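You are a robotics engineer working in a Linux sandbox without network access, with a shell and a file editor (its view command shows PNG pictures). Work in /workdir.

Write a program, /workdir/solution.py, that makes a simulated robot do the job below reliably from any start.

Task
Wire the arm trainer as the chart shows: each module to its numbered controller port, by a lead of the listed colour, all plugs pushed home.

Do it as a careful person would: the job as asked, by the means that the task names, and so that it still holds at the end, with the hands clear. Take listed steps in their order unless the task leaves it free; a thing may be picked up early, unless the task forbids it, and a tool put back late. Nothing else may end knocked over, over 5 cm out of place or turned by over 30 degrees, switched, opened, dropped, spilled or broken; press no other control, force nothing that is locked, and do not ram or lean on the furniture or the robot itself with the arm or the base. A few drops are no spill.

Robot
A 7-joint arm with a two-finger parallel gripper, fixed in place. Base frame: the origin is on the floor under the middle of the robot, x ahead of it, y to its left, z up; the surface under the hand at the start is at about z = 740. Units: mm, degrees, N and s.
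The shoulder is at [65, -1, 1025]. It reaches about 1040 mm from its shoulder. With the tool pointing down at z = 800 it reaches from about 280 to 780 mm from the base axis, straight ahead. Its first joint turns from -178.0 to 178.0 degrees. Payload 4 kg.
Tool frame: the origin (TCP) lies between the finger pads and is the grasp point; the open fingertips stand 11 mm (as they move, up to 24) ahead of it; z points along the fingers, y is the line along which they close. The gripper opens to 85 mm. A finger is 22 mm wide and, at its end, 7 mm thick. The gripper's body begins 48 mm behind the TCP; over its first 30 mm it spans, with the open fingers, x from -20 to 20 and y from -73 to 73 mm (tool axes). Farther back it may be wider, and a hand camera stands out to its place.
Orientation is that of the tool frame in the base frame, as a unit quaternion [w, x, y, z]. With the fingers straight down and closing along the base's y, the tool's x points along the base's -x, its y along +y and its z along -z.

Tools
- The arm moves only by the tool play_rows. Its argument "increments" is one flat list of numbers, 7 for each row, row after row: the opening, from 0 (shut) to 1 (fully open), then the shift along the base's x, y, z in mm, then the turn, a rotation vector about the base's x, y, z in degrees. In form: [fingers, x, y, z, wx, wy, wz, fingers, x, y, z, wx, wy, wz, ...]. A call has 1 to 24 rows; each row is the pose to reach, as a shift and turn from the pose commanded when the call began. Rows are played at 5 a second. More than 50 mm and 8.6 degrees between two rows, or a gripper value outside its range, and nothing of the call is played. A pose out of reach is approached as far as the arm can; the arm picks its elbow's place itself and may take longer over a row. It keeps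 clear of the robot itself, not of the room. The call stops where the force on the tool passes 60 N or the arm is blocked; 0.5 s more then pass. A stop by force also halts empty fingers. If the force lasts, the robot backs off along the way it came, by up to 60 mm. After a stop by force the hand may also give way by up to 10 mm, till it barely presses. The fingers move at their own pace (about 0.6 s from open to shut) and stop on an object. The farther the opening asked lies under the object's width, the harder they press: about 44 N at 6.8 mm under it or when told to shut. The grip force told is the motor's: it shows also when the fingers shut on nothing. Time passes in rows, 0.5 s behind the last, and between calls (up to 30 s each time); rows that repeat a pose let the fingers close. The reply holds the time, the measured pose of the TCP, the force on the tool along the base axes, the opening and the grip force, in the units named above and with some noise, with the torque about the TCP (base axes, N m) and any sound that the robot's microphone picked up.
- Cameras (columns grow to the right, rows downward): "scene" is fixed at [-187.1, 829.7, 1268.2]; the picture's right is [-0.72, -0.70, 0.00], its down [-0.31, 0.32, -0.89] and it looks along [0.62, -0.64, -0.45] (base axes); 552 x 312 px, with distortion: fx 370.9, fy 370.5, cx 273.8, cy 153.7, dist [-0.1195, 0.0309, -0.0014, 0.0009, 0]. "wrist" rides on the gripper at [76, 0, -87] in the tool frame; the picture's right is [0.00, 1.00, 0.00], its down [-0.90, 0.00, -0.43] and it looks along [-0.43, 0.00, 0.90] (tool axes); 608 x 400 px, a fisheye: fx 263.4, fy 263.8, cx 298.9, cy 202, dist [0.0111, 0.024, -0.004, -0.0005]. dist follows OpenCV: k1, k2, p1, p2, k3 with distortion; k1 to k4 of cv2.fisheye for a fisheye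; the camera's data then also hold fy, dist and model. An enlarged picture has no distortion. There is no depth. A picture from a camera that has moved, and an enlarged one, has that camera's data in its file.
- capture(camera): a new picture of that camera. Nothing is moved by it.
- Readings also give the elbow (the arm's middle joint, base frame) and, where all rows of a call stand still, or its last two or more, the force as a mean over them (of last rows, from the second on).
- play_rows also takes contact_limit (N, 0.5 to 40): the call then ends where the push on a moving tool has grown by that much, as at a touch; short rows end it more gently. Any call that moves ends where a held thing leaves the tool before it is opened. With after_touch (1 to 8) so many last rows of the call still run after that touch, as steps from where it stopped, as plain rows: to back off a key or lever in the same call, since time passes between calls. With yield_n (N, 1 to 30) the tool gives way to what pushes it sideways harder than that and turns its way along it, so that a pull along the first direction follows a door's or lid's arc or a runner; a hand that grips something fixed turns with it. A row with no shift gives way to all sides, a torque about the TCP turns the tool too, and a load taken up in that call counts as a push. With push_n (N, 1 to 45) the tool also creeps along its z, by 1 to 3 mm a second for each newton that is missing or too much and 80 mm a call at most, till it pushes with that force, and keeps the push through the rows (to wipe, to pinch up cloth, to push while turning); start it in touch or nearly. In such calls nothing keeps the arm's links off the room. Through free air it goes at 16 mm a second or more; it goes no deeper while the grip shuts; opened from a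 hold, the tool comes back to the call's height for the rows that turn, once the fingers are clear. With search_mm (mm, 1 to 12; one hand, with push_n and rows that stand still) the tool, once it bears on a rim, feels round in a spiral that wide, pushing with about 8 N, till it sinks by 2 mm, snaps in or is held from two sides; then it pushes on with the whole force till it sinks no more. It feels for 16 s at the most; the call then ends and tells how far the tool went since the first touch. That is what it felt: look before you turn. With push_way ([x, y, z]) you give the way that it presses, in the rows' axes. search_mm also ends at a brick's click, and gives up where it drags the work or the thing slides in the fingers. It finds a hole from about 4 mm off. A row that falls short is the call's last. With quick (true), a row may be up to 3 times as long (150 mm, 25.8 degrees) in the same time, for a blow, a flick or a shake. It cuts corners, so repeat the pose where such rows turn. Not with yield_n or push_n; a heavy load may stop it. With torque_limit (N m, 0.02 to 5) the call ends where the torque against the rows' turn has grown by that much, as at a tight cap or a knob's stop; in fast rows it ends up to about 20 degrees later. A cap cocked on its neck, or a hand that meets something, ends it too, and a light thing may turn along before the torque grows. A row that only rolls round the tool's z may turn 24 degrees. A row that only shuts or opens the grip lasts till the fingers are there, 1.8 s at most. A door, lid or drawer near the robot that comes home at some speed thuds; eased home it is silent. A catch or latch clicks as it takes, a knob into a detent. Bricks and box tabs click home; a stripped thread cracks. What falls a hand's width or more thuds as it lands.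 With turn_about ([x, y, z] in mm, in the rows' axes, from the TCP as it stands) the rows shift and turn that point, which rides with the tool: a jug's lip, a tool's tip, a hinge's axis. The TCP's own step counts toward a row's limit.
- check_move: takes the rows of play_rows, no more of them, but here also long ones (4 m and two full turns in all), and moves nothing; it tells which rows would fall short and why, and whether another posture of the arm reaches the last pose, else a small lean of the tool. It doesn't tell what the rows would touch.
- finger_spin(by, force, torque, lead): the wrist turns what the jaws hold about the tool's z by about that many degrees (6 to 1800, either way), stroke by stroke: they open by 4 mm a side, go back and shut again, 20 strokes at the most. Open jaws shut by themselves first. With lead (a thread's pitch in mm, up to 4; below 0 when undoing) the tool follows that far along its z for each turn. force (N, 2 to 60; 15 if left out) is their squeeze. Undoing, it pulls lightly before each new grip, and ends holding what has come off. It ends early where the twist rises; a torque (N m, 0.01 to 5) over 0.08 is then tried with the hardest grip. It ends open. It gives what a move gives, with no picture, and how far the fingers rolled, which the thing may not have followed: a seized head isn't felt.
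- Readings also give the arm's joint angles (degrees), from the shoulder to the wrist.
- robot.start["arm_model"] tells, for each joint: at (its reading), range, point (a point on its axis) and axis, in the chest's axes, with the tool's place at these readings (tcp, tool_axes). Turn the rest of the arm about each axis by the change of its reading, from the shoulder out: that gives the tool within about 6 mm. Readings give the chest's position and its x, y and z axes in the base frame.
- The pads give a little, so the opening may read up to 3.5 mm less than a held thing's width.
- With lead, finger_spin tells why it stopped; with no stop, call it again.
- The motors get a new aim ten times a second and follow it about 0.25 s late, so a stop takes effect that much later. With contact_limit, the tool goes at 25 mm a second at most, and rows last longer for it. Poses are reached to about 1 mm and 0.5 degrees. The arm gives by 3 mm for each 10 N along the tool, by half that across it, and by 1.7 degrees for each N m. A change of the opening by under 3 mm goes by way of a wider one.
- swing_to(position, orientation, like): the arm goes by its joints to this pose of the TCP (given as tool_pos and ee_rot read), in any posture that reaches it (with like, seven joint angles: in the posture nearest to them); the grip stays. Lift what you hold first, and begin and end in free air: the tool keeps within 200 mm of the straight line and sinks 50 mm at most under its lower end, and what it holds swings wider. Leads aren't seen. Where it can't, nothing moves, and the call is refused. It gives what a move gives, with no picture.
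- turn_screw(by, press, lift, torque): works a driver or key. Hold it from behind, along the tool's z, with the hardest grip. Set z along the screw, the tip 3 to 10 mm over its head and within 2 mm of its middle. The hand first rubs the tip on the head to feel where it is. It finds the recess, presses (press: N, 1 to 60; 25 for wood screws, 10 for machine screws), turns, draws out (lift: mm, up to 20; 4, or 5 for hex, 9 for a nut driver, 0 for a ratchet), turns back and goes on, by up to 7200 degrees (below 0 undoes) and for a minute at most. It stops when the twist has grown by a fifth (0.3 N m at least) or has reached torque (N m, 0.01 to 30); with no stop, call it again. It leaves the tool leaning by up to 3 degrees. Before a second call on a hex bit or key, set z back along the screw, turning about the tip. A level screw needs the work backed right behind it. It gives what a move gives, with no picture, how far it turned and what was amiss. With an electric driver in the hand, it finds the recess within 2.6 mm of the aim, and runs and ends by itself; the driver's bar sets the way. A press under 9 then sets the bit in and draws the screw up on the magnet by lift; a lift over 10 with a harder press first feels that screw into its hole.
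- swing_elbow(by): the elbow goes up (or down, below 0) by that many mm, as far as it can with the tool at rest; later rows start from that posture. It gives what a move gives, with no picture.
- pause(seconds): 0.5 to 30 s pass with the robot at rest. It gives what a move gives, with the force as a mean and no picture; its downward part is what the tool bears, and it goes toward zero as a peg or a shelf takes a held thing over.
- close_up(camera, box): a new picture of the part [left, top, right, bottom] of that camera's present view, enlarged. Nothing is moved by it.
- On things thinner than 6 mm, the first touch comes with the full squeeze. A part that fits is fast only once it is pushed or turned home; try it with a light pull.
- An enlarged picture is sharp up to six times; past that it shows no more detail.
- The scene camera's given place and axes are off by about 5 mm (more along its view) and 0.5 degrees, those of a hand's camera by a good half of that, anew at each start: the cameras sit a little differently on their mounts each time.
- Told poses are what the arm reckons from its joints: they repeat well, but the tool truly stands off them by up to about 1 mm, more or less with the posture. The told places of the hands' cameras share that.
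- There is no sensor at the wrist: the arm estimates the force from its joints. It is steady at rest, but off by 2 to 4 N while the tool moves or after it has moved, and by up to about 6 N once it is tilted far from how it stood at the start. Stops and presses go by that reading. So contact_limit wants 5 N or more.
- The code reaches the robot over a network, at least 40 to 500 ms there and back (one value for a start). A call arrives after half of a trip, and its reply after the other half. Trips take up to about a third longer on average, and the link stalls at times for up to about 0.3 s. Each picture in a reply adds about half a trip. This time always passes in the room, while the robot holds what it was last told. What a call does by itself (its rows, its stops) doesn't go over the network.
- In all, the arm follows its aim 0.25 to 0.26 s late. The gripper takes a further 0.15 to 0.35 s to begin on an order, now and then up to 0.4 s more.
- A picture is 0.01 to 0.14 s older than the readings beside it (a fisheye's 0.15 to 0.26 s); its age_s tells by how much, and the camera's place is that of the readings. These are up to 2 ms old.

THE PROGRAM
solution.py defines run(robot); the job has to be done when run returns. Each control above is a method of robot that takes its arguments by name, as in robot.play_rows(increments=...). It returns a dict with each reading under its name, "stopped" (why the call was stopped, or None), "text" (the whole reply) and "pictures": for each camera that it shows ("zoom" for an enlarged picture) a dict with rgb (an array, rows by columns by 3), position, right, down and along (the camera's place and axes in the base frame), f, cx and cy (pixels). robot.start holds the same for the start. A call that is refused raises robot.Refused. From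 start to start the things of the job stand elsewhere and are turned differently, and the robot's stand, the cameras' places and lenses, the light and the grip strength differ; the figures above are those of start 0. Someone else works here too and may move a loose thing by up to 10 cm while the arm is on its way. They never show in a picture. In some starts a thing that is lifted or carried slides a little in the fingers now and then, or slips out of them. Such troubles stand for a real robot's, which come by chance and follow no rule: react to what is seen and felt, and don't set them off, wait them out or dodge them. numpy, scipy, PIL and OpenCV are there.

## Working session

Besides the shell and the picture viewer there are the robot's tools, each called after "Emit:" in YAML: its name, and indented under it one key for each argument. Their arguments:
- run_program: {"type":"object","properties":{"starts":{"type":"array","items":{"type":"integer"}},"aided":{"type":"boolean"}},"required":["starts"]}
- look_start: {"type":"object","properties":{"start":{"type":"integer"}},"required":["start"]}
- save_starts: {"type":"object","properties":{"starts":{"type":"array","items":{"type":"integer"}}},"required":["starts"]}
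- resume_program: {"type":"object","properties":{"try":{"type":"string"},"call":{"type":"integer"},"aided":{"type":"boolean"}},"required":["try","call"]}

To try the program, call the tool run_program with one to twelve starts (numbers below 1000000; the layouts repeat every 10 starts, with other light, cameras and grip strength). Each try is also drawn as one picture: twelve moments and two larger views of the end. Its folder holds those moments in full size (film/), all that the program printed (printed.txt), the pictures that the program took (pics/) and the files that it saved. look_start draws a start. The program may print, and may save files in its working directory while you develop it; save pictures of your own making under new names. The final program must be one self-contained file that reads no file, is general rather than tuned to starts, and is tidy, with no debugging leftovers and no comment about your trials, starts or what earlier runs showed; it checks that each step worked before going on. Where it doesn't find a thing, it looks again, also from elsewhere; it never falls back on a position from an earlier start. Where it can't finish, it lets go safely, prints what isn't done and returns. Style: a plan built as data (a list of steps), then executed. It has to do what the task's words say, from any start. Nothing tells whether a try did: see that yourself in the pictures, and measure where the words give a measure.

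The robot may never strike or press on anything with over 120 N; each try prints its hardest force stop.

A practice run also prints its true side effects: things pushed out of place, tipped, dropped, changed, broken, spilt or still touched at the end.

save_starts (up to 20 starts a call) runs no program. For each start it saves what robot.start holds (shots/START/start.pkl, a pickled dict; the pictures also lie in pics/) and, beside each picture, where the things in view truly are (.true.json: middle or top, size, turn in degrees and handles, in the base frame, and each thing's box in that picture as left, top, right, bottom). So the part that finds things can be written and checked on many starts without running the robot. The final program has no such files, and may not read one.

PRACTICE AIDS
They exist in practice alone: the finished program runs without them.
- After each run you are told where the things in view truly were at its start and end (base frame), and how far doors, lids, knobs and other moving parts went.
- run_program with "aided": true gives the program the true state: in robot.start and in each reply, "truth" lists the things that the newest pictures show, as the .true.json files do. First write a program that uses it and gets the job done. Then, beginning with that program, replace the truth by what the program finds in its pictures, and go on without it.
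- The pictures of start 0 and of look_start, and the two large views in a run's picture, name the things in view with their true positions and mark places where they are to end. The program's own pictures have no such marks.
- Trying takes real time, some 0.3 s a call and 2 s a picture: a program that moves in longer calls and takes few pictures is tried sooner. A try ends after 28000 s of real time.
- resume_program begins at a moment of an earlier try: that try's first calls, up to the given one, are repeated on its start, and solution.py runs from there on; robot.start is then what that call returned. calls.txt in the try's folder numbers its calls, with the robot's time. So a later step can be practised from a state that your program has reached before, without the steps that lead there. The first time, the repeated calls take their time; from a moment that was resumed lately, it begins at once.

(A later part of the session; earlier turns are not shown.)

```bash
cd /workdir; cat src/d_work.py
```

```text
# ---------------------------------------------------------------------------- the work

Grasps = namedtuple("Grasps", "tool opening cost upright")


def possible_grasps():
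    """The tool's poses in the frame of a lying plug.

    Only those from behind at a low slant let the plug be stood upright; the others serve to move it.
    """
    skews = (0, -12, 12, -24, 24, -34, 34)
    side, lean, skew = np.vstack([grid((0,), (60, 55, 50, 45), skews[:5]),
                                  grid((0,), (-25, -12, 0, 12, 25, 35), skews),
                                  grid((180,), (-25, -12, 0, 12, 25, 35, 45, 55), skews)]).T
    upright = (side == 0) & (lean >= 45)
    axes = attitude(side + skew, lean)
    back = np.where(upright, 5.0, 0.0)          # the pads bear on the rear half of the body
    ahead = np.where(upright, 13.2 - PAD * np.cos(np.radians(lean)), 10 * np.sin(np.radians(lean)))
    tips = (heading(side + skew) * ahead[:, None] - np.outer(back, [1, 0, 0])
            + np.outer(PAD * abs(np.sin(np.radians(lean))) + 1 - BODY[2], UP))
    cost = np.where(upright, (lean - 56) ** 2 / 20, 55 + abs(lean) / 10 + side / 20) + skew ** 2 / 70
    return Grasps(frame(axes, tips - FINGERTIP * axes[..., 2]), AJAR + 0.35 * abs(skew), cost, upright)


GRASPS = possible_grasps()
OUTLINE = np.vstack([grid((-12, -4, 4, 12), (-6, 6), (3,)), [BOOT, 0.7 * TIP, TIP]])     # points of a plug
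HOOKS = np.array([[82.0, 0.0, -95.0], [-54.0, 0.0, -100.0]])    # what stands out from the hand: its camera and a stub
SIDES = np.arange(0, 360, 10)


def peek_pose(tool):
    """Where the hand stands, a little back from a grasp, to have a close look at the plug."""
    tilt, spin = tilt_and_spin(tool)
    axes = turn(tilt * 40 / np.maximum(norm(tilt, axis=-1, keepdims=True), 40)) @ attitude(spin, 0)
    return frame(axes, apply(tool, FINGERTIP * UP) - (FINGERTIP + 70) * axes[..., 2] + 10 * UP)


def squared(grip):
    """How a plug sits in the tool once the pads have squared it."""
    pin, side = unit(grip[..., :3, 0] * [1, 0, 1]), np.sign(grip[..., 1:2, 1]) * ASIDE
    return frame(np.stack([pin, side, np.cross(pin, side)], -1), place(grip) * [1, 0, 1])


def standing(hole, side):
    """A plug with its tip at the hole and the face that lay on top toward the bearing `side`."""
    return frame(euler("ZY", side, 90), hole + TIP[0] * UP)


def drawn_length(plug, way):
    """How far along a way a held plug's cable reaches when it is drawn out by a plug's weight."""
    return CABLE - 2 * BEND * (1 - np.sqrt(np.clip(1 - plug[..., :3, 0] @ way, 0, 2) / 2))[..., None]


class Wirer:
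    """Carries out the steps of a plan."""

    def __init__(self, arm, bench, plan):
        self.arm, self.bench = arm, bench
        self.ends = {step: np.array(step.ends) for step in plan}    # where its plugs were last; loose ones first
        self.colour = self.grip = None      # of the held plug; grip is its pose in the tool
        self.tether = None                  # where the other end of the held lead is
        self.anchor = None                  # and its socket, if it is seated
        self.source = None                  # where the held plug lay, if its lead has been left as it was since
        self.heights = {}                   # socket: how high its plug was seen to stand, from the reckoned home
        self.rises = defaultdict(list)      # socket: how much higher than most its plug stood, each time it went in
        self.tools = {}                     # socket: the tool's pose, on the deck, that seated its plug
        self.tried = []                     # where grasps have failed
        self.used = []                      # where plugs of the present lead were laid, and whether by hand
        self.patience = 110                 # how often a plug may yet be taken up

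    # ------------------------------------------------------------------------ room to move

    def clearance(self, tool):
        """How far the hand stays from the nearest thing."""
        return self.bench.solid.gap(apply(tool, np.vstack([points for points, _, _ in hand_parts(AJAR)]))).min(-1)

    def crowding(self, tool, opening=AJAR):
        """The cost of a pose for want of room; a tight one is a last resort."""
        cost = 0
        for points, tight, ample in hand_parts(opening):
            gap = self.bench.solid.gap(apply(tool, points)).min(-1)
            cost += np.minimum(shortfall(gap, tight, ample), 60 + 15 * (tight - gap).clip(0)) + UNFIT * (gap < tight - 3)
        return cost

    def snagging(self, tools):
        """The cost of poses in which the hand could get under an arching cable."""
        hooks = apply(tools, HOOKS)
        height = hooks[..., 2] - self.bench.deck[2, 3]
        columns = hooks.reshape(-1, 1, 3) + np.outer((5, 20, 35, 50), UP)
        gaps = self.bench.top.sample(columns, self.arch_gaps).min(1).reshape(height.shape)
        return 45 * (np.clip((35 - gaps) / 20, 0, 1) * np.clip((135 - height) / 30, 0, 1) * (height > 20)).max(-1)

    def burden(self, tool, opening=AJAR):
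        """The cost of a pose, to the arm and for want of room."""
        return self.arm.strain(tool) + self.crowding(tool, opening)

    def travel(self, goal, rise):
        """Goes up, over and down to a pose, high enough to clear everything."""
        for height in range(rise, rise + 200, 20):
            over = shifted(goal, height * UP)
            up = shifted(self.arm.pose, max(0, over[2, 3] - self.arm.pose[2, 3]) * UP)
            if self.clearance(self.arm.path(up, over)).min() > 33:
                break
        self.arm.move(up, over, goal)

    def rise_clear(self):
        """Raises the open hand out from among the cables; if one has caught on it, backs off the way that it pulls."""
        arm = self.arm
        start = arm.pose
        for swerve in (0, 60, -60, 120, -120, 180):
            before = np.array(arm.reply["force"])
            if not arm.rise(max(self.bench.deck[2, 3] + 180 - arm.pose[2, 3], 5)):
                return
            pull = unit((arm.reply["force"] - before) * [1, 1, 0])
            dbg("HOOKED", place(arm.pose), arm.reply["force"], before)  #D
            arm.move(frame(start[:3, :3], [*place(arm.pose)[:2], start[2, 3]]), start)
            arm.feel(euler("Z", swerve) @ (45 * pull), step=5, limit=5)
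        raise Trouble("a cable has caught on the hand")

    def lift(self):
        """Lifts the held plug a little; if something holds the hand back, the plug is left where it was."""
        start = self.arm.pose
        if self.arm.rise(60):
            self.arm.move(start)
            self.grip = None
            raise Trouble("a cable has caught on the hand")

    def map_room(self, lead):
        """Maps how far the ground round each place is level and bare but for this lead, and where cables arch."""
        bench = self.bench
        cables, clutter, arches = np.zeros((3, *bench.top.rgb.shape[:2]), np.uint8)
        for colour, mask in bench.masks.items():
            mask, strands = morph(mask, cv2.MORPH_OPEN, 1), bench.strands[colour]
            others = mask & ~np.isin(strands, [plug.strand for plug in lead if plug.colour == colour])
            cables |= mask
            clutter |= others
            arches |= others & np.isin(strands, [bench.strand_at(colour, apply(bench.deck, place(plug.pose)))
                                                 for plug in bench.seated.values() if plug.colour == colour])
        self.arch_gaps, self.cable_gaps = [
            cv2.distanceTransform(1 - mask, cv2.DIST_L2, 5) / bench.top.scale(place(bench.deck))
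            for mask in (arches, cables)]
        heights = bench.solid.heights
        cells = bench.solid.corner + Relief.STEP * np.dstack(np.indices(heights.shape)[::-1])
        points = np.dstack([cells, heights])
        bare = ((bench.top.sample(points, morph(clutter, cv2.MORPH_DILATE, 2)) == 0)
                & (morph(heights, cv2.MORPH_GRADIENT, 1) == 0)
                & (heights == bench.ground.heights) & (heights > TABLE_Z))
        self.room = Relief.STEP * cv2.distanceTransform(bare.astype(np.uint8), cv2.DIST_L2, 5)
        points = points[::6, ::6][self.room[::6, ::6] > 8]
        self.spots = frame(euler("Z", np.arange(0, 360, 15)), points[:, None] + BODY[2] * UP).reshape(-1, 4, 4)

    def want_of_room(self, spots, ample):
        """The cost of spots for being narrow; from a ledge on the trainer a plug would fall between its parts."""
        room = self.bench.solid.at(apply(spots, np.outer((-24, -8, 8, 20), AHEAD)), self.room).min(-1)
        return 3 * shortfall(room, 6, ample) + 60 * (room < 0.45 * ample) * (spots[:, 2, 3] > self.bench.deck[2, 3])

    def best_spot(self, cost, by_hand):
        """The index of the spot that costs least, with the grasp from behind that is to follow, and that cost.

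        by_hand: the held plug is put there, else the hanging one.
        """
        if not len(cost):
            raise Trouble("there is no room to lay a plug")
        cost = cost + self.want_of_room(self.spots, 24 if by_hand else 38)
        cost += sum(15 * (level_distance(place(self.spots), point) < 40) for point, how in self.used if how == by_hand)
        keep = np.argsort(cost)[:2000]
        straight = np.flatnonzero(GRASPS.upright & (GRASPS.opening == AJAR))[1::2]
        cost = cost[keep] + np.minimum(UNFIT / 2, (self.burden(self.spots[keep, None] @ GRASPS.tool[straight])
                                                   + GRASPS.cost[straight]).min(1))
        if by_hand:
            cost += self.burden(self.spots[keep] @ inv(self.grip))
        return keep[cost.argmin()], cost.min()

    def tether_costs(self, anchor):
        """The cost of each spot for a plug whose cable comes from an anchor.

        Slack would push the plug about, and on its way up from the mat it would loop round the modules.
        """
        bend = apply(self.spots, 2.5 * BOOT)
        route = 2.5 * norm(BOOT) + level_distance(bend, anchor)
        slant = wrap(bearing(bend - anchor) - bearing(self.spots[:, :3, 0]))
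        slack = np.maximum(228 - level_distance(place(self.spots), anchor), 0)
        harmless = np.where(self.spots[:, 2, 3] > self.bench.deck[2, 3], 22, 7)
        return shortfall(-route, -252, -238) + (slack / harmless) ** 2 + (slant / 20) ** 2

    def find_lane(self):
        """Poses for the held plug and the hanging one, between which the lead lies about straight."""
        angle, length = grid(range(-40, 41, 10), (200, 235, 265, 290)).T
        tails = frame(euler("Z", 180 + angle), length[:, None] * heading(180 + angle))
        room = self.bench.solid.at(apply(self.spots, place(tails)), self.room)
        between = self.bench.solid.at(apply(self.spots, place(tails) / 2), self.room)
        cost = 2 * shortfall(room, 6, 36) + 4 * (between < 6) + (angle / 15) ** 2 + ((290 - length) / 28) ** 2
        on_trainer = self.spots[:, 2, 3] > self.bench.deck[2, 3]
        index, total = self.best_spot(cost.min(1) + 15 * on_trainer, by_hand=True)
        tail = self.spots[index] @ tails[cost[index].argmin()]
        tail[2, 3] = self.bench.solid.at(place(tail)) + BODY[2]
        dbg("lane", total)  #D
        return self.spots[index], tail

    # ------------------------------------------------------------------------ picking up and laying down

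    def grasp_costs(self, plug, pose):
        """The cost of each way to grip a plug that lies at this pose."""
        tools = pose @ GRASPS.tool
        cost = (GRASPS.cost + self.prospects + self.snagging(tools)
                + 0.3 * self.burden(self.arm.within_reach(peek_pose(tools)))
                + [self.burden(tool, opening) for tool, opening in zip(tools, GRASPS.opening)])
        others = np.reshape([apply(other.pose, OUTLINE) for other in self.bench.loose if other is not plug], (-1, 3))
        x, y, z = np.moveaxis(apply(inv(tools), others), -1, 0)
        width = GRASPS.opening[:, None] / 2 + 8 + np.clip(FINGERTIP - z - 3, 0, 7)
        cost += 70 * ((abs(x) < PAD + 2) & (abs(y) < width) & (z < FINGERTIP + 2)).any(1)
        return cost + sum(25 * (norm(place(tools) - point, axis=1) < 8) for point in self.tried)

    def grasp_cost(self, plug):
        return self.grasp_costs(plug, plug.pose).min() + 200 * max(0, 0.85 - plug.agreement)

    def look_closely(self, plug):
        """A picture of a lying plug, and its pose; it may be propped up, or lie higher than it seemed."""
        middle = place(plug.pose)
        view = self.arm.photo(middle + grid((-34, 34), (-34, 34), (0,)))
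        clues = Clues(view, self.bench.gains, middle)
        flat = np.diag([3, 3, 0]), (0, 0, 8)
        free = np.array([2.5 * AHEAD, 2.5 * ASIDE, 8 * unit(middle - place(self.bench.top.pose))]), (22, 15, 10)
        pose, agreement = clues.confirm(plug.pose, plug.colour, flat, free)
        if agreement < 0.9:
            pose, agreement = max((pose, agreement), clues.confirm(plug.pose @ REVERSED, plug.colour, flat, free),
                                  key=lambda fit: fit[1])
        if agreement < 0.7:
            raise Trouble(f"the {plug.colour} plug isn't where it was")
        lowest = min(self.bench.ground.at(place(pose)) + BODY[2], middle[2])
        middle = view.on_level(view.project(place(pose)), max(pose[2, 3], lowest))
        return view, frame(euler("ZY", bearing(pose[:3, 0]), -np.degrees(np.arcsin(pose[2, 0]))), middle)

    def cable_at(self, view, plug_pose, points):
        """Which of the points have a cable in front of them in a picture of a plug."""
        colours = sum(colour_masks(view.rgb, self.bench.gains).values())
        cables = view.cover(morph(colours, cv2.MORPH_OPEN, view.scale(place(plug_pose))), plug_pose, BODY + 1.5, 0)
        return view.sample(points, cables) > 0

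    def pick(self, plug):
        """Grips a plug and lifts it a little; tells whether it can be stood upright in this grip."""
        arm = self.arm
        choice = self.grasp_costs(plug, plug.pose).argmin()
        arm.asked = GRASPS.opening[choice]
        self.travel(peek_pose(plug.pose @ GRASPS.tool[choice]), 40)
        view, pose = self.look_closely(plug)
        costs = self.grasp_costs(plug, pose)
        costs[choice] -= 3
        changed, choice = costs.argmin() != choice, costs.argmin()
        tool, opening = pose @ GRASPS.tool[choice], GRASPS.opening[choice]
        dbg("pick", plug.colour, apply(inv(self.bench.deck), place(pose)), "head", wrap(bearing(pose[:3, 0]) - bearing(self.bench.deck[:3, 0])), "grasp", choice, costs[choice], arm.strain(tool), self.crowding(tool, opening), "pitch", -np.degrees(np.arcsin(pose[2, 0])))  #D
        if self.burden(tool, opening) >= UNFIT:
            raise Trouble(f"the fingers can't get at the {plug.colour} plug")
        self.tried.append(place(tool))
        footprint = apply(tool, raster((-PAD - 2, PAD + 2, -opening / 2 - 8, opening / 2 + 8), 1) + FINGERTIP * UP)
        footprint[..., 2] = pose[2, 3] - 4
        over_cable = self.cable_at(view, pose, footprint).sum() > 12
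< truncated lines 258-523 >
...le), self.arm.reply["force"])  #D
            if not PIN - 6 < self.depth(hole) < PIN + 4:
                break
        self.arm.nudge((aimed - self.depth(hole)) * UP, 2)
        dbg("relaxed", self.depth(hole))  #D
        if not snapped and self.depth(hole) > (PIN + 4 if seen else PIN - 0.5):
            self.draw_out(hole)
            raise Trouble("the socket isn't where it was")
        return snapped

    def leave(self, socket, side):
        """Lets go of the pushed plug and has a look at it; tells whether it is home, and else grips it again."""
        arm, bench = self.arm, self.bench
        hole, tool = bench.socket(socket), arm.pose
        home, felt = standing(hole - PIN * UP, side), PIN - self.depth(hole)
        self.grip = None
        arm.fingers(AJAR)
        arm.feel(-45 * tool[:3, 2], step=5, limit=5)
        view = arm.photo(hole + grid((-26, 26), (-26, 26), (-14, 45)))
        pose, agreement = Clues(view, bench.gains, place(home)).fit(
            shifted(home, UP), self.colour, np.diag([0.7, 0.7, 1.5]), (5, 1, 1), effort=30)
        if agreement > 0.75:
            self.heights[socket] = pose[2, 3] - home[2, 3]
        rise = pose[2, 3] - home[2, 3] - np.median([-0.3, *self.heights.values()])
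        dbg("height", socket, rise, agreement, "felt", felt)  #D
        if agreement <= (0.6 if rise > 1.3 else 0.75):      # other plugs hide it
            rise = felt - 0.5
        self.rises[socket].append(rise)
        self.tools[socket], pose = inv(bench.deck) @ shifted(np.array([tool, home]), max(rise, 0) * UP)
        bench.seated[socket] = bench.plugged[socket] = Plug(self.colour, pose)
        if self.is_home(socket) or len(self.rises[socket]) > 5:
            return True
        dbg("PROUD", socket)  #D
        self.take_hold(socket)
        return False

    def is_home(self, socket):
        """Whether the plug in a socket was seen to be all the way in; a doubt that repeats counts for less."""
        rises = self.rises[socket]
        return socket in self.bench.seated and rises[-1] < (0.8 if len(rises) < 4 else 1.2)

    def take_hold(self, socket):
        """Grips a seated plug as it was put in; the open hand stands behind that pose."""
        arm, bench = self.arm, self.bench
        tool, plug = bench.deck @ self.tools[socket], bench.seated[socket]
        arm.move(shifted(tool, -25 * tool[:3, 2]))
        if arm.feel(place(tool) - place(arm.pose), step=4):
            raise Trouble("the fingers landed on something")
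        self.close_on(plug.colour, bench.deck @ plug.pose)
        del bench.seated[socket], bench.plugged[socket]

    def draw_out(self, hole):
        """Draws the held plug straight up till its pin is free."""
        for _ in range(3):
            if self.depth(hole) > -3:
                self.arm.feel((self.depth(hole) + 6) * UP, step=3, limit=25)
        if self.depth(hole) > -1:
            raise Trouble("the plug sticks in the socket")

    def unplug(self, socket):
        """Takes a seated plug out again and lifts it a little."""
        tool = self.bench.deck @ self.tools[socket]
        dbg("UNPLUG", socket)  #D
        self.arm.asked = AJAR
        self.travel(shifted(tool, -45 * tool[:3, 2]), 90)
        self.take_hold(socket)
        self.tether = self.bench.socket(socket)
        self.draw_out(self.tether)
        self.bench.map_relief()
        self.lift()
        self.check_grip(self.photo_of_held(), 1.5)

    # ------------------------------------------------------------------------ one lead

    def open_sockets(self, step):
        return [socket for socket in step.sockets if socket not in self.bench.seated]

    def loose_ends(self, step):
        """The loose plugs of this step's lead; each plug belongs to the lead that was last nearest."""
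        plugs = [plug for plug in self.bench.loose if plug.colour == step.colour]
        wanted = [(other, k) for other in self.ends if other.colour == step.colour
                  for k in range(len(self.open_sockets(other)))]
        doubt = np.reshape([np.sqrt(level_distance(place(plug.pose), self.ends[other][k]))
                            + 60 * max(0, 0.85 - plug.agreement) for other, k in wanted for plug in plugs],
                           (len(wanted), len(plugs)))
        found = []
        for row, column in zip(*linear_sum_assignment(doubt)):
            other, k = wanted[row]
            self.ends[other][k] = place(plugs[column].pose)
            found += [plugs[column]] * (other == step)
        return found

    def weigh_grips(self, step):
        """Works out how much worse than the best each grip from behind will do at the step's sockets."""
        grips = squared(inv(GRASPS.tool[GRASPS.upright]))[:, None]
        costs = np.min([(self.side_costs(socket, grips) + self.slack_costs(socket)).min(-1)
                        for socket in self.open_sockets(step)], 0)
        self.prospects = np.zeros(len(GRASPS.cost))
        self.prospects[GRASPS.upright] = np.minimum(0.7 * (costs - costs.min()), 70)

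    def advance(self, step, afresh):
        """Does the next thing for a lead: seats one of its plugs, or lays it where that can be done.

        afresh: a plug that is already seated is taken out, to lift the lead from where it can't be got at.
        """
        bench = self.bench
        self.anchor = next((socket for socket in step.sockets if socket in bench.seated), None)
        lead = self.loose_ends(step)
        self.map_room(lead)
        self.weigh_grips(step)
        lead.sort(key=self.grasp_cost)
        if self.anchor is not None and (afresh or lead and self.grasp_cost(lead[0]) >= UNFIT):
            self.unplug(self.anchor)
            self.anchor, upright, mates = None, True, lead
        elif lead:
            mates = lead[1:]
            self.tether = place(lead[-1].pose) if self.anchor is None else bench.socket(self.anchor)
            upright = self.pick(lead[0])
        else:
            raise Trouble(f"no {step.colour} plug is to be seen")
        if self.anchor is not None:
            self.finish(step, upright)
        else:
            tip = apply(mates[0].pose, 0.6 * TIP) if mates else self.tether
            if not (upright and self.begin(step, tip)):
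                self.lay_out(step, tip)

    def begin(self, step, tip):
        """Lays the free plug within reach of a socket and seats the held one there, if that can be done."""
        options, points = [], place(self.spots)
        for first, second in (step.sockets, step.sockets[::-1]):
            hole = self.bench.socket(first)
            sides, seating = self.best_side(first, points)
            # A cable that has to bend round from the far side draws the laid plug toward the socket.
            drag = np.clip(abs(wrap(sides - bearing(hole - points))) - 45, 0, 90)
            dragged = shifted(self.spots, drag[:, None] * unit(hole - points))
            index, cost = self.best_spot(self.tether_costs(hole) + 0.7 * seating + drag / 10
                                         + np.minimum(self.want_of_room(dragged, 38), 60) * np.minimum(drag / 20, 1),
                                         by_hand=False)
            later = min(self.best_side(second, hole)[1], 200)
            dbg("option", SOCKETS[first], "spot", apply(inv(self.bench.deck), points[index]), cost, "side", wrap(sides[index] - bearing(self.bench.deck[:3, 0])), "drag", drag[index], "seating", seating[index], later)  #D
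            if seating[index] < UNFIT:
                options.append((cost + 0.7 * later, first, self.spots[index], sides[index]))
        if not options:
            return False
        _, socket, spot, side = min(options, key=lambda option: option[0])
        self.ends[step][:] = place(spot), self.bench.socket(socket)
        self.lay(tip, spot, self.over(self.bench.socket(socket), side, 0))
        self.insert(socket, side)
        return True

    def finish(self, step, upright):
        """Seats the lead's second plug, or else puts it where it can be gripped for that."""
        socket, = self.open_sockets(step)
        side, cost = self.best_side(socket, self.tether)
        if upright and cost < UNFIT:
            self.ends[step][0] = self.bench.socket(socket)
            self.arch_to(self.over(self.bench.socket(socket), side, 14))
            self.insert(socket, side)
        else:
            self.ends[step][0] = place(self.set_aside())

    def set_aside(self):
        """Puts the held plug down where it is best gripped anew, and tells where that is."""
        spot = self.spots[self.best_spot(0.5 * self.tether_costs(self.tether), by_hand=True)[0]]
        self.arch_to(spot @ inv(self.grip))
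        self.put_down(spot)
        return spot

    def lay_out(self, step, tip):
        """Lays the whole lead down so that the held plug can be gripped anew from behind."""
        head, tail = self.find_lane()
        self.ends[step][:] = place(tail), place(head)
        self.lay(tip, tail, head @ inv(self.grip))
        self.put_down(head)

    def let_go(self):
        """Frees the hand after trouble and raises it; a plug that it holds is put down first."""
        arm = self.arm
        if self.grip is not None and arm.holds():
            try:
                if arm.feel(30 * UP, step=5, limit=10) and "robot" not in arm.reply["stopped"]:
                    raise Trouble("the lead is caught")
                if self.source is None:
                    self.set_aside()
                else:
                    self.put_down(self.source)
            except Trouble as trouble:
                dbg("TROUBLE in letting go", trouble)  #D
                for _ in range(4):
                    drop = self.clearance(arm.pose)
                    if drop < 12 or arm.feel(min(drop - 8, 110) * -UP, step=5):
                        break
        self.grip = None
        arm.fingers(AJAR)
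        self.rise_clear()

    def connect(self, step):
        """Works at a step till both of its plugs are seen to sit, or it has gone wrong too often."""
        self.used, stalled, deck = [], 0, self.bench.deck
        for _ in range(12):
            left = self.open_sockets(step)
            dbg_round(self)  #D
            if not left or self.patience <= 0:
                return
            self.patience -= 1
            caught = stalled and level_distance(place(self.bench.deck), place(deck)) > 12      # it dragged the trainer
            deck = self.bench.deck
            try:
                self.advance(step, afresh=caught or stalled % 5 == 4)
                self.bench.look()
            except Trouble as trouble:
                dbg_trouble(self, trouble)  #D
                with suppress(Trouble):
                    self.let_go()
                with suppress(Trouble):
                    self.bench.look((0, 0, -130, 130)[stalled % 4])
            stalled = stalled + 1 if self.open_sockets(step) == left else 0


# ---------------------------------------------------------------------------- the plan

Step = namedtuple("Step", "title colour sockets ends")
Lead = namedtuple("Lead", "awkwardness colour ends points")


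def find_leads(bench):
    """The leads on the mat; first those with a plug that is easily gripped from behind as it lies."""
    plugs, leads = sorted(bench.loose, key=lambda plug: -plug.agreement), []
    while plugs and plugs[0].agreement > 0.78:
        first = plugs.pop(0)
        gaps = [norm(place(plug.pose) - place(first.pose)) if plug.colour == first.colour else np.inf for plug in plugs]
        poses = np.array([first.pose, (plugs.pop(np.argmin(gaps)) if min(gaps, default=np.inf) < CABLE else first).pose])
        awkwardness = min((bench.arm.strain(poses[:, None] @ GRASPS.tool) + GRASPS.cost).min() / 30, 1)
        leads.append(Lead(awkwardness, first.colour, tuple(map(tuple, place(poses))),
                          apply(inv(bench.deck) @ poses, np.outer(range(-150, 30, 20), AHEAD)).reshape(-1, 3)))
    return sorted(leads, key=lambda lead: lead.awkwardness)


def make_plan(bench, wiring):
    """One step for each row of the chart, with a lead for it, in an order that leaves room for the later ones."""
    leads = find_leads(bench)
    unseen = Counter(colour for colour, *_ in wiring) - Counter(lead.colour for lead in leads)
    leads += [Lead(1, colour, (tuple(place(bench.deck)),) * 2, np.zeros((1, 3))) for colour in unseen.elements()]
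    ends = SOCKETS[[sockets for _, *sockets in wiring]]

    # A lead hinders a later one by lying over its sockets, or by taking up the controller's top,
    # where the spare plug of a connection far from the mat has to be laid.
    runs = np.linspace(ends[:, 0], ends[:, 1], 30, axis=1)
    gaps = norm(runs[:, None, :, None] - ends[None, :, None], axis=-1).min((2, 3))
    inner = np.clip((PLATE[1] - abs(ends[..., 0]).max(1) - 100) / 100, 0, 1)
    hindrance = np.exp(-(gaps / 25) ** 2) + inner

    # Other spare plugs are laid on the mat, where leads must have made room.
    spots = (ends[:, :, None] + 230 * heading(np.arange(0, 360, 5))).reshape(len(ends), -1, 3)
    on_mat = (abs(abs(spots[..., 0]) - 345) < 65) & (abs(spots[..., 1]) < MAT[3] - 30)
    room = [np.array([cdist(points[usable], lead.points).min(1) for lead in leads])
            for points, usable in zip(spots, on_mat)]

    @lru_cache(None)
    def order(rows, left):
        """The least cost of doing these rows with the leads that are left, and the pairs of both in turn."""
        options = []
        for row in rows:
            lead = min(k for k in left if leads[k].colour == wiring[row][0])
            cramped = 1 - min(room[row][list(left - {lead})].min(0, initial=70).max(initial=0) / 70, 1)
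            cost, rest = order(rows - {row}, left - {lead})
            cost += hindrance[row, list(rows - {row})].sum() + 4.5 * cramped + 0.1 * len(rows) * leads[lead].awkwardness
            options.append((cost, ((row, lead), *rest)))
        return min(options, default=(0, ()))

    return [Step(f"row {row + 1} of the chart ({leads[k].colour} lead)", leads[k].colour, wiring[row][1:], leads[k].ends)
            for row, k in order(frozenset(range(len(wiring))), frozenset(range(len(leads))))[1]]


def run(robot):
    arm = Arm(robot)
    try:
        bench = Bench(arm)
        wiring = bench.read_wiring()
        bench.look()
    except Trouble as trouble:
        print(f"Not done: nothing is wired, since {trouble}.")
        return
    plan = make_plan(bench, wiring)
    wirer = Wirer(arm, bench, plan)
    for step in 3 * plan:           # what failed, or came loose later, is taken up again
        if wirer.open_sockets(step): dbg("STEP", step.title, SOCKETS[list(step.sockets)], apply(inv(bench.deck), step.ends).round())  #D
        wirer.connect(step)
    for step in plan:
        if wirer.open_sockets(step):
            print(f"Not done: {step.title}.")
        elif not all(map(wirer.is_home, step.sockets)):
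            print(f"Not done: a plug of {step.title} isn't all the way in.")
```

```bash
cd /workdir; cp -r src src_v8; sed -n 256,526p src/d_work.py
```

```text
        footprint[..., 2] = pose[2, 3] - 4
        over_cable = self.cable_at(view, pose, footprint).sum() > 12
        if over_cable: dbg("OVER CABLE", int(self.cable_at(view, pose, footprint).sum()))  #D
        tool = shifted(tool, 3.4 * over_cable * UP)
        arm.asked = opening
        if changed:
            self.travel(shifted(tool, 16 * UP), 40)
        else:
            arm.move(shifted(tool, 35 * UP), shifted(tool, 16 * UP))
        if arm.feel(place(tool) - place(arm.pose), step=4):
            arm.nudge(1.5 * UP)
        if arm.pose[2, 3] - tool[2, 3] > 6:
            raise Trouble("the fingers landed on something")
        self.close_on(plug.colour, pose)
        if GRASPS.upright[choice] and not self.check_grip(self.photo_of_held(), 1.5):
            raise Trouble(f"the {plug.colour} plug isn't made out in the fingers")
        self.lift()
        self.tried.pop()
        self.source = pose
        return GRASPS.upright[choice]

    def close_on(self, colour, pose):
        """Shuts the fingers on a plug, flat or across its edges; if they catch a cable too, once more a little higher."""
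        arm, opening = self.arm, self.arm.asked

        def shut():
            arm.fingers(0)
            if abs(arm.reply["opening"] - 12) > 1.5: dbg("OPENING", arm.reply["opening"])  #D
            return abs(arm.reply["opening"] - 2 * BODY[1]) < 1.5 or abs(arm.reply["opening"] - DIAGONAL) < 0.8

        if not shut():
            arm.fingers(opening)
            arm.nudge(3 * UP)
            if not shut():
                raise Trouble("the fingers didn't close on the plug alone")
        self.colour, self.grip, self.source = colour, squared(inv(arm.pose) @ pose), None

    def photo_of_held(self, *holes):
        """A picture of the held plug, of what lies just ahead of its pin, and of the hole that it is meant for."""
        points = apply(self.arm.pose @ self.grip, grid((-28, 64), (-26, 26), (-12, 12)))
        return self.arm.photo(np.vstack([points, *(hole + corners((-14, 14, -14, 14)) for hole in holes)]))

    def check_grip(self, view, doubt):
        """Finds how the plug sits in the fingers, since it may slide or turn; tells whether it was made out."""
        pose = self.arm.pose @ self.grip
        axes = pose[:3, :3].T
        roll = 45 * (self.arm.reply["opening"] > DIAGONAL - 2)
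        pose, agreement = Clues(view, self.bench.gains, place(pose), roll).confirm(
            pose, self.colour, (axes * [[doubt], [0.7], [0.3]], (0.7, 0.5 * doubt, 0.5)),
            (axes * [[4], [0.7], [3]], (0.7, 13, 0.5)))
        if agreement > 0.6:
            self.grip = inv(self.arm.pose) @ pose
        dbg("held tip", apply(self.grip, TIP), "angle", np.degrees(np.arctan2(self.grip[0, 0], self.grip[2, 0])), agreement)  #D
        dbg_grip(self)  #D
        return agreement > 0.6

    def hanging(self, axes, tip):
        """The tool's poses with these axes at which the lead's free plug hangs with its tip at a point."""
        plug = frame(axes) @ self.grip
        aside = BEND * np.sqrt(2 * np.clip(1 - plug[..., 2:3, 0], 0, 2)) * unit(np.cross(UP, plug[..., :3, 1]))
        return frame(axes, tip + (drawn_length(plug, -UP) + norm(TIP - BOOT)) * UP - aside - apply(plug, BOOT))

    def drawing(self, axes, spot):
        """The tool's poses with these axes at which the lead has just drawn its free plug to a spot."""
        plug, way = frame(axes) @ self.grip, unit(spot[:3, 0] - 0.7 * UP)
        return frame(axes, apply(spot, BOOT) - (drawn_length(plug, way) - 6) * way - apply(plug, BOOT))

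    def handiest(self, poses, like):
        """Of several series of poses (in columns), the one that the arm does best with its hand about as in `like`."""
        near = self.arm.within_reach(poses)
        cost = (self.arm.strain(near) + np.maximum(178 - self.arm.post_gap(near), 0) / 4
                + norm(place(near) - place(poses), axis=-1))
        cost = cost.max(0) + self.crowding(near[-1]) + norm(turn_between(like, poses[0]), axis=-1) / 8
        return near[:, cost.argmin()]

    def lay(self, tip_now, spot, then):
        """Lifts the lead till its other plug hangs free, and lays that one down at the spot.

        then is the tool's next pose; the less the hand turns till then, the better the plug stays put.
        """
        arm, ahead, self.source = self.arm, spot[:3, 0], None
        dbg("lay at", apply(inv(self.bench.deck), place(spot)), "head", wrap(bearing(spot[:3, 0]) - bearing(self.bench.deck[:3, 0])))  #D
        tip = apply(spot, TIP) - BODY[2] * UP + 12 * ahead
        high = self.bench.solid.at(np.linspace(tip_now, tip, 60)[:, None] + raster((-12, 13, -13, 12), 6).reshape(-1, 3)).max() + 45
        high += 45 * (high > self.bench.deck[2, 3] + 45 + PLUG_HEIGHT - 1)       # cables arch over seated plugs
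        axes = np.concatenate([[arm.pose[:3, :3], then[:3, :3]],
                               attitude(*grid(np.arange(0, 360, 10), (-35, -15, 0, 15, 30, 45, 60)).T)])
        slack, lifted = self.handiest(np.array([self.hanging(axes, point) for point in (
            tip_now - 45 * UP, [*tip_now[:2], high])]), arm.pose)
        arm.move(slack)
        arm.move(lifted, least=10)
        above = tip + 12 * (ahead + UP)
        over, low, leaning, laid = self.handiest(np.array([*(self.hanging(axes, point) for point in (
            [*above[:2], high], above, tip - 18 * ahead - 14 * UP)), self.drawing(axes, spot)]), then)
        dbg("lay turn", norm(turn_between(laid, then)), "high", high)  #D
        arm.glide(over)
        arm.move(low, least=6)
        arm.move(leaning, laid, least=7)
        self.tether = place(spot)
        self.used.append((place(spot), False))

    def put_down(self, spot):
        """Puts the held plug down at the spot."""
        tool = spot @ inv(self.grip)
        dbg("put at", apply(inv(self.bench.deck), place(spot)), "head", wrap(bearing(spot[:3, 0]) - bearing(self.bench.deck[:3, 0])))  #D
        self.travel(shifted(tool, 14 * UP), 50)
        self.arm.feel(-13 * UP, step=4)
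        self.arm.fingers(min((45, 35, AJAR), key=lambda opening: self.crowding(tool, opening) // 15))
        self.grip = None
        self.used.append((place(spot), True))
        self.rise_clear()

    # ------------------------------------------------------------------------ plugging in

    def over(self, point, side, height):
        """The tool's pose that holds the plug upright with its tip so high over a point."""
        return standing(point + height * UP, side) @ inv(self.grip)

    def side_costs(self, socket, grip):
        """The cost of bringing a plug in this grip to a socket, with the hand on each of the sides."""
        seated = standing(self.bench.socket(socket) - PIN * UP, SIDES) @ inv(grip)
        return np.maximum(self.burden(seated), self.arm.strain(shifted(seated, 80 * UP))) + self.snagging(seated)

    def slack_costs(self, socket):
        """The cost of each side for letting the slack of a finished lead hang over sockets that are still empty."""
        bench = self.bench
        if self.anchor is None:
            return 0
        start, end = bench.socket(socket), bench.socket(self.anchor)
        slack, t = 0.85 * (CABLE - norm(end - start)), np.linspace(0.22, 0.78, 9)[:, None, None]
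        far_side = -(bench.deck @ bench.seated[self.anchor].pose)[:3, 2]
        loops = ((1 - t) ** 2 * ((1 + 2 * t) * start - 3 * t * slack * heading(SIDES))
                 + t ** 2 * ((3 - 2 * t) * end + 3 * (1 - t) * slack * far_side))
        empty = bench.socket([k for k in range(len(SOCKETS)) if k != socket and k not in bench.seated])
        return 30 * np.exp(-(level_distance(loops[..., None, :], empty).min(0) / 30) ** 2).sum(-1)

    def best_side(self, socket, other_end, failed=()):
        """The bearing from which the hand best brings the held plug to a socket, and its cost.

        The cable leaves on the far side, which should be toward its other end;
        with much slack rather past that, or it would curl.
        """
        chord = self.bench.socket(socket) - other_end
        astray = abs(wrap(SIDES - bearing(chord)[..., None]))
        ideal = np.clip(160 - norm(chord, axis=-1, keepdims=True), 0, 45) * (self.anchor is not None)
        cost = (self.side_costs(socket, self.grip) + self.slack_costs(socket)
                + ((astray - ideal) / 30) ** 2 + 0.5 * np.clip(astray - 100, 0, 40)
                + sum(40 * np.exp(-(wrap(SIDES - side) / 30) ** 2) for side in failed))
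        return SIDES[cost.argmin(-1)], cost.min(-1)

    def arch_to(self, goal):
        """Takes the held plug to above a pose, all the way so high that its lead stays clear of the others."""
        poses = self.arm.path(self.arm.pose, goal)
        boots = apply(poses @ self.grip, BOOT) - self.tether - PLUG_HEIGHT * UP
        span = norm(boots[:, :2], axis=1)
        leash = np.clip(max(span[0], span[-1] + 15), 170, 205)
        rise = np.sqrt(np.maximum(leash ** 2 - span ** 2, 55 ** 2)) - boots[:, 2]
        poses = shifted(poses, np.maximum(rise, 30 - self.clearance(poses))[:, None] * UP)
        start, half = self.arm.pose, len(poses) // 2
        try:
            self.arm.move(*poses[:half + 1], contact_limit=15)      # a caught lead shows as it comes taut
        except Trouble:
            passed = norm(place(poses) - place(self.arm.pose), axis=1).argmin()
            self.arm.move(*poses[:passed][::-1], start)
            raise
        self.arm.move(*poses[half:])                                # briskly, to swing the slack ahead

    def depth(self, hole):
        return hole[2] - apply(self.arm.pose @ self.grip, TIP)[2]

    def sweep_clear(self, view, hole, side):
        """Pushes a cable that lies at the hole aside with the pin; tells whether there was one."""
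        points = hole + 2 * UP + raster((-10, 10, -10, 10), 0.5)
        covered = points[self.cable_at(view, self.arm.pose @ self.grip, points) & (level_distance(points, hole) < 10)]
        if len(covered) < 40:
            return False
        middle, before = covered.mean(0), self.arm.pose
        away = np.linalg.svd(covered - middle, full_matrices=False)[2][1]
        away *= np.sign(away @ (middle - hole) + 1e-6)
        start = hole + away * (away @ (middle - hole) - 8)
        dbg("SWEEP", len(covered), euler("Z", side).T @ (middle - hole), euler("Z", side).T @ away)  #D
        self.arm.move(self.over(start, side, 14), self.over(start, side, 5))
        self.arm.feel(-3.7 * UP)
        self.arm.feel(hole + 24 * away - start, step=4, limit=5)
        self.arm.feel(-8 * away, step=4, limit=8)
        self.arm.move(shifted(self.arm.pose, 13 * UP), before)
        return True

    def sight_hole(self, view, hole):
        """Where the hole is as this picture has it, and whether its ring shows at all."""
        sunk = hole - RING_DEPTH * UP
        for ring in find_rings(view, frame(origin=sunk), (-18, 18, -18, 18), 0.6)[:1]:
            ray = unit(ring - place(view.pose))
            dbg("ring", (ring - sunk), "ray", ring + ray * (ray @ (sunk - ring)) - sunk)  #D
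            return hole + (ring + ray * (ray @ (sunk - ring)) - sunk) * [1, 1, 0], True
        dbg("NO RING")  #D
        return hole, False

    def way_in(self, hole, side, tried):
        """Where the pin is best brought down: at the hole, or beside it if a cable hangs there.

        From above, the plug would trap such a cable under its shoulder; from the side it pushes it away.
        """
        radius, angle = grid((0, 12, 18, 24), range(0, 360, 30)).T
        points = hole + radius[:, None] * heading(angle)
        gaps = self.bench.top.sample(points[:, None] + np.outer(range(0, 61, 5), UP), self.cable_gaps).min(1)
        burden = self.burden(self.over(points, side, 3.5))
        cost = (radius / 3 + 2 * np.maximum(13 - gaps, 0) + np.maximum(burden - burden[0], 0) / 2
                + UNFIT * (self.bench.solid.gap(points + (PIN + 3) * UP) < 11)
                + sum(25 * np.exp(-(level_distance(points, point) / 15) ** 2) for point in tried))
        dbg("way in", euler("Z", side).T @ (points[cost.argmin()] - hole), "gap", gaps[0], gaps[cost.argmin()], "burden", burden[0], burden[cost.argmin()])  #D
        return points[cost.argmin()]

    def insert(self, socket, side):
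        """Puts the held plug into a socket, from another side if need be, and takes the hand away."""
        failed = []
        while not self.seat(socket, side):
            failed.append(side)
            side, cost = self.best_side(socket, self.tether, failed)
            if len(failed) > 2 or cost >= UNFIT:
                raise Trouble("the plug doesn't go in")
            self.lift()
            self.arch_to(self.over(self.bench.socket(socket), side, 14))
        self.rise_clear()

    def seat(self, socket, side):
        """Aims the pin at the hole, and round it if it misses, pushes and lets go; tells whether the plug is home."""
        arm, hole = self.arm, self.bench.socket(socket)
        offsets = [0 * AHEAD, *(2.1 * heading(np.array([180, -120, 60, 120, -60, 0])))]
        ways, blocked = [], 0       # times in a row that something was in the way
        dbg("insert", socket, SOCKETS[socket], "side", wrap(side - bearing(self.bench.deck[:3, 0])), "cost", self.side_costs(socket, self.grip)[side // 10], "snag", self.snagging(self.over(hole, side, -PIN)[None]))  #D
        for _ in range(9):
            if blocked or not ways:
                ways.append(self.way_in(hole, side, ways))
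                self.travel(self.over(ways[-1], side, 14), 45)
            else:
                arm.move(self.over(ways[-1], side, 5), self.over(ways[-1], side, 14))
            view = self.photo_of_held(hole)
            if blocked and self.sweep_clear(view, hole, side):
                view = self.photo_of_held(hole)
            self.check_grip(view, 0.7)
            if self.burden(self.over(hole, side, -PIN)) >= UNFIT:
                break
            aim, seen = self.sight_hole(view, hole)
            aim = aim + euler("Z", side) @ (offsets[0] + 0.5 * AHEAD)
            arm.move(self.over(ways[-1] + aim - hole, side, 2.5), self.over(aim, side, 2.5))
            arm.feel(-15 * UP, step=1.5)
            if 1.7 < self.depth(hole) < 4.5:        # on the hole's rim, from which the pin may slide in
                dbg("rim", self.depth(hole))  #D
                arm.feel(-9 * UP, step=1.5, limit=11)
            entered = self.depth(hole) > 4.5
            blocked = blocked + 1 if entered or self.depth(hole) < -1.5 else 0
            dbg("depth", self.depth(hole), "offset", tuple((offsets[0] + 0.5 * AHEAD)[:2].round(1).tolist()), "off", euler("Z", side).T @ (apply(arm.pose @ self.grip, TIP) - aim))  #D
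            if entered and self.push_home(hole, seen) and self.leave(socket, side):
                return True
            self.draw_out(hole)
            offsets = offsets if blocked else offsets[1:]
            if not offsets or blocked > 2:
                break
        return False

    def push_home(self, hole, seen):
        """Pushes the entered plug in as far as it goes; tells whether it snapped in."""
        aimed, snapped = self.depth(hole), False
        for target in (PIN + 9, PIN + 15):          # the arm gives way, so these set the force
            snapped |= "snap" in self.arm.nudge((aimed - target) * UP, 4)["text"]
            aimed = target
            dbg("push", snapped, self.depth(hole), self.arm.reply["force"])  #D
            if not PIN - 6 < self.depth(hole) < PIN + 4:
                break
        self.arm.nudge((aimed - self.depth(hole)) * UP, 2)
```

```bash
cd /workdir; cat src/b_arm.py; grep -n "def socket" -A6 src/c_survey.py; grep -n "def level_distance" -A4 src/a_base.py; grep -n "^def apply" -A8 src/a_base.py
```

```text
# ---------------------------------------------------------------------------- the robot

class Arm:
    """The robot's controls, in terms of poses."""

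    def __init__(self, robot):
        self.robot = robot
        start = robot.start
        self.take(start)
        self.asked = min(start["opening"], STROKE)
        model = start["arm_model"]
        chest = frame(np.transpose(start["chest axes"]), start["chest position"])
        joints = apply(chest, [*model["point"], model["tcp"]])
        self.shoulder = np.array([*joints[0, :2], joints[1, 2]])
        self.upper, self.fore, self.hand = norm(np.diff(joints[1::2], axis=0), axis=1)
        self.camera = View.of(start["pictures"]["wrist"])
        self.camera_in_tool = inv(self.pose) @ self.camera.pose
        self.mount = frame()            # how the camera truly sits, from where it is told to

    def take(self, reply):
        self.reply = reply
        self.pose = frame(Rotation.from_quat(np.roll(reply["ee_rot"], -1)).as_matrix(), reply["tool_pos"])

    def call(self, name, **arguments):
        try:
            reply = getattr(self.robot, name)(**arguments)
        except self.robot.Refused as refusal:
            raise Trouble(f"{name} was refused: {refusal}") from refusal
        if "tool_pos" in reply:
            self.take(reply)
        return reply

    def wrist(self, pose):
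        """The wrist's place, from the shoulder."""
        return place(pose) - self.hand * pose[..., :3, 2] - self.shoulder

    def posture(self, pose):
        """The joint angles that reach a pose with the elbow up."""
        wrist = self.wrist(pose)
        span = norm(wrist, axis=-1)
        elbow = np.arccos(np.clip((span ** 2 - self.upper ** 2 - self.fore ** 2)
                                  / (2 * self.upper * self.fore), -1, 1))
        shoulder = (np.arccos(wrist[..., 2] / span)
                    - np.arctan2(self.fore * np.sin(elbow), self.upper + self.fore * np.cos(elbow)))
        forearm = euler("ZY", bearing(wrist), np.degrees(shoulder + elbow))
        rest = np.swapaxes(forearm, -1, -2) @ pose[..., :3, :3]
        return np.degrees([np.radians(bearing(wrist)), shoulder, 0 * span, elbow,
                           -np.arctan2(rest[..., 1, 2], rest[..., 0, 2]),
                           np.arccos(np.clip(rest[..., 2, 2], -1, 1)),
                           np.arctan2(rest[..., 2, 1], rest[..., 2, 0])])

    def strain(self, pose):
        """The cost of a pose for being near the limits of the arm."""
        wrist = self.wrist(pose)
        span = norm(wrist, axis=-1)
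        _, shoulder, _, _, _, bend, roll = self.posture(pose)
        spin = abs(wrap(tilt_and_spin(pose)[1] - bearing(wrist)))
        return (shortfall(self.upper + self.fore - span, 14, 45) + shortfall(span, 275, 340)
                + shortfall(norm(wrist[..., :2], axis=-1), 220, 300) + shortfall(shoulder, 0, 16)
                + shortfall(-bend, -110, -95) + shortfall(-spin, -152, -130)
                + (bend > 45) * shortfall(-abs(roll), -170, -150))

    def post_gap(self, pose):
        """How far the forearm stays from the post, in the usual posture."""
        way, post = heading(bearing(self.wrist(pose))), POST - self.shoulder
        elbow = self.upper * np.sin(np.radians(self.posture(pose)[1]))
        return level_distance(np.maximum(way @ post, elbow)[..., None] * way, post)

    def within_reach(self, pose):
        """The pose, shifted toward the robot or away from it if the usual posture needs that."""
        wrist = self.wrist(pose)
        level, height = norm(wrist[..., :2], axis=-1), wrist[..., 2]
        near = np.sqrt(np.maximum((self.fore + 3) ** 2 - (height - self.upper) ** 2, 222 ** 2))
        far = np.sqrt(np.maximum((self.upper + self.fore - 14.5) ** 2 - height ** 2, 0))
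        return shifted(pose, (np.clip(level, near, far) - level)[..., None] * heading(bearing(wrist)))

    def path(self, start, goal, least=0):
        """Poses from start to goal, a row apart; the hand never rolls past its stop.

        With a least number of rows it sets off and arrives so softly that a hanging lead hardly swings.
        """
        (tilt0, spin0), (tilt1, spin1) = tilt_and_spin(start), tilt_and_spin(goal)
        side0, side1 = bearing(self.wrist(start)), bearing(self.wrist(goal))
        spin = wrap(side1 - side0) + wrap(spin1 - side1) - wrap(spin0 - side0)

        def between(part):
            axes = turn(tilt0 + np.outer(part, tilt1 - tilt0)) @ attitude(spin0 + part * spin, 0)
            return self.within_reach(frame(axes, place(start) + np.outer(part, place(goal) - place(start))))

        fine = between(np.linspace(0, 1, 41))
        rows = max(40 * norm(np.diff(place(fine), axis=0), axis=1).max() / 46,
                   40 * norm(turn_between(fine[:-1], fine[1:]), axis=1).max() / 8, 1)
        count = int(np.ceil(max(1.9 * rows, least) if least else rows))
        part = np.arange(1, count + 1) / count
        poses = between(part ** 3 * (10 - 15 * part + 6 * part ** 2) if least else part)
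        return np.concatenate([fine[:1], poses]) if norm(place(fine[0]) - place(start)) > 2 else poses

    def play(self, rows, **options):
        rows = [float(x) for row in rows for x in (self.asked / STROKE, *row)]
        return self.call("play_rows", increments=rows, **options)

    def move(self, *goals, least=0, **options):
        """Goes through the poses in free air and comes to rest at the last."""
        for attempt in range(3):
            goals = self.follow(goals, least, options)
            if not goals:
                return
            dbg("SHORT", attempt, place(goals[0]), "from", place(self.pose), self.reply["joint angles"])  #D
            if attempt == 1:
                with suppress(Trouble):
                    self.call("swing_elbow", by=300)
        self.swing(self.within_reach(goals[-1]))

    def follow(self, goals, least, options):
        """Plays the way through the poses; gives those that are left where the arm fell short."""
        poses, ends = [self.pose], []
        for goal in goals:
            poses += list(self.path(poses[-1], goal, least))
            ends.append(len(poses) - 1)
        poses = np.array(poses + poses[-1:])
        for first in range(1, len(poses), 24):
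            part = poses[first:first + 24]
            reply = self.play(np.hstack([place(part) - place(self.pose), turn_between(self.pose, part)]), **options)
            if reply["stopped"] and "near the robot" not in reply["stopped"]:
                raise Trouble(f"a move was stopped: {reply['stopped']}")
            if not self.is_at(part[-1]):
                if norm(reply["force"]) > 14:
                    raise Trouble("something is in the hand's way")
                off = norm(place(part) - place(self.pose), axis=1) + 5 * norm(turn_between(self.pose, part), axis=1)
                return [goal for goal, end in zip(goals, ends) if end > first + off.argmin()] or goals[-1:]
        return []

    def glide(self, goal, least=23):
        """Goes to a pose softly, in stages that one call each can play."""
        whole = self.path(self.pose, goal)
        stages = int(np.ceil(len(whole) / 11))
        for stage in range(1, stages + 1):
            self.move(whole[len(whole) * stage // stages - 1], least=least)

    def is_at(self, goal):
        return norm(place(goal) - place(self.pose)) < 4 and norm(turn_between(self.pose, goal)) < 2.5

    def swing(self, goal):
        """Goes to a pose by the joints, into the usual posture."""
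        dbg("SWING", place(goal), "from", place(self.pose), self.reply["joint angles"])  #D
        if min(goal[2, 3], self.pose[2, 3]) < TABLE_Z + 190:       # too low for so loose a way
            raise Trouble("the arm didn't get where it should")
        quaternion = np.roll(Rotation.from_matrix(goal[:3, :3]).as_quat(), 1)
        self.call("swing_to", position=place(goal).tolist(), orientation=quaternion.tolist(),
                  like=self.posture(goal).tolist())
        if not self.is_at(goal):
            raise Trouble("the arm didn't get where it should")

    def unwind(self):
        """Takes up the usual posture if the arm has drifted far from it."""
        if abs(np.array(self.reply["joint angles"]) - self.posture(self.pose)).max() > 35:
            self.swing(self.pose)

    def feel(self, shift, step=2.0, limit=6.0):
        """Moves slowly by a shift, or till the tool touches something; tells whether it did."""
        count = int(np.clip(np.ceil(norm(shift) / step), 1, 24))
        rows = [[*(shift * (k + 1) / count), 0, 0, 0] for k in range(count)]
        return bool(self.play(rows, contact_limit=limit)["stopped"])

    def rise(self, height):
        """Goes slowly up; tells whether something held the hand back, which it must do twice at the same place."""
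        start, last = self.pose[2, 3], -np.inf
        while self.feel((start + height - self.pose[2, 3]) * UP, step=5, limit=5):
            if self.pose[2, 3] - last < 6:
                return True
            last = self.pose[2, 3]
            self.nudge(min(15, last - start) * -UP)
        return False

    def nudge(self, shift, count=1):
        """Shifts the arm's aim, whatever the tool bears."""
        return self.play([[*(shift * min(k + 1, count) / count), 0, 0, 0] for k in range(count + 1)])

    def fingers(self, opening):
        self.asked = opening
        self.play([[0] * 6] * 2)

    def holds(self):
        return self.asked == 0 and self.reply["opening"] > 2

    def photo(self, points):
        """An enlarged picture from the hand camera that covers the points."""
        local = apply(inv(self.pose @ self.camera_in_tool @ self.mount), points)
        plane = np.clip(local[:, :2] / np.maximum(local[:, 2:], 1), -1.45, 1.45)
        (x0, y0), (x1, y1) = plane.min(0), plane.max(0)
        quad = self.camera.pixels(grid((x0, x1), (y0, y1), (1,))).reshape(2, 2, 2)
        box = np.array([quad[0, :, 0].max(), quad[:, 0, 1].max(), quad[1, :, 0].min(), quad[:, 1, 1].min()])
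        box = np.clip(box, 0, self.camera.rgb.shape[1::-1] * 2)
        view = View.of(self.call("close_up", camera="wrist", box=[int(x) for x in box])["pictures"]["zoom"])
        view.pose = view.pose @ self.mount
        return view

    def aimed(self, point, distance, side, lean):
        """The pose from which the camera looks straight at a point."""
        axes = attitude(side, lean)
        return frame(axes, point - axes @ apply(self.camera_in_tool, distance * UP))


255:    def socket(self, index):
256-        return apply(self.deck, SOCKETS[index])
257-
258-    def read_wiring(self):
259-        """The chart's rows as (colour, port's socket, module's socket)."""
260-        for across in (0, -120, 120):
261-            try:
88:def level_distance(a, b):
89-    return norm(a[..., :2] - b[..., :2], axis=-1)
90-
91-
92-def euler(order, *angles):
122:def apply(pose, points):
123-    """Points given in the pose's frame, in the base frame."""
124-    points = np.asarray(points, float)
125-    origin = place(pose) if pose.ndim == 2 or points.ndim == 1 else place(pose)[..., None, :]
126-    return points @ np.swapaxes(pose[..., :3, :3], -1, -2) + origin
127-
128-
129-def grid(*ranges):
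130-    """All combinations of the values, one to a row."""
```

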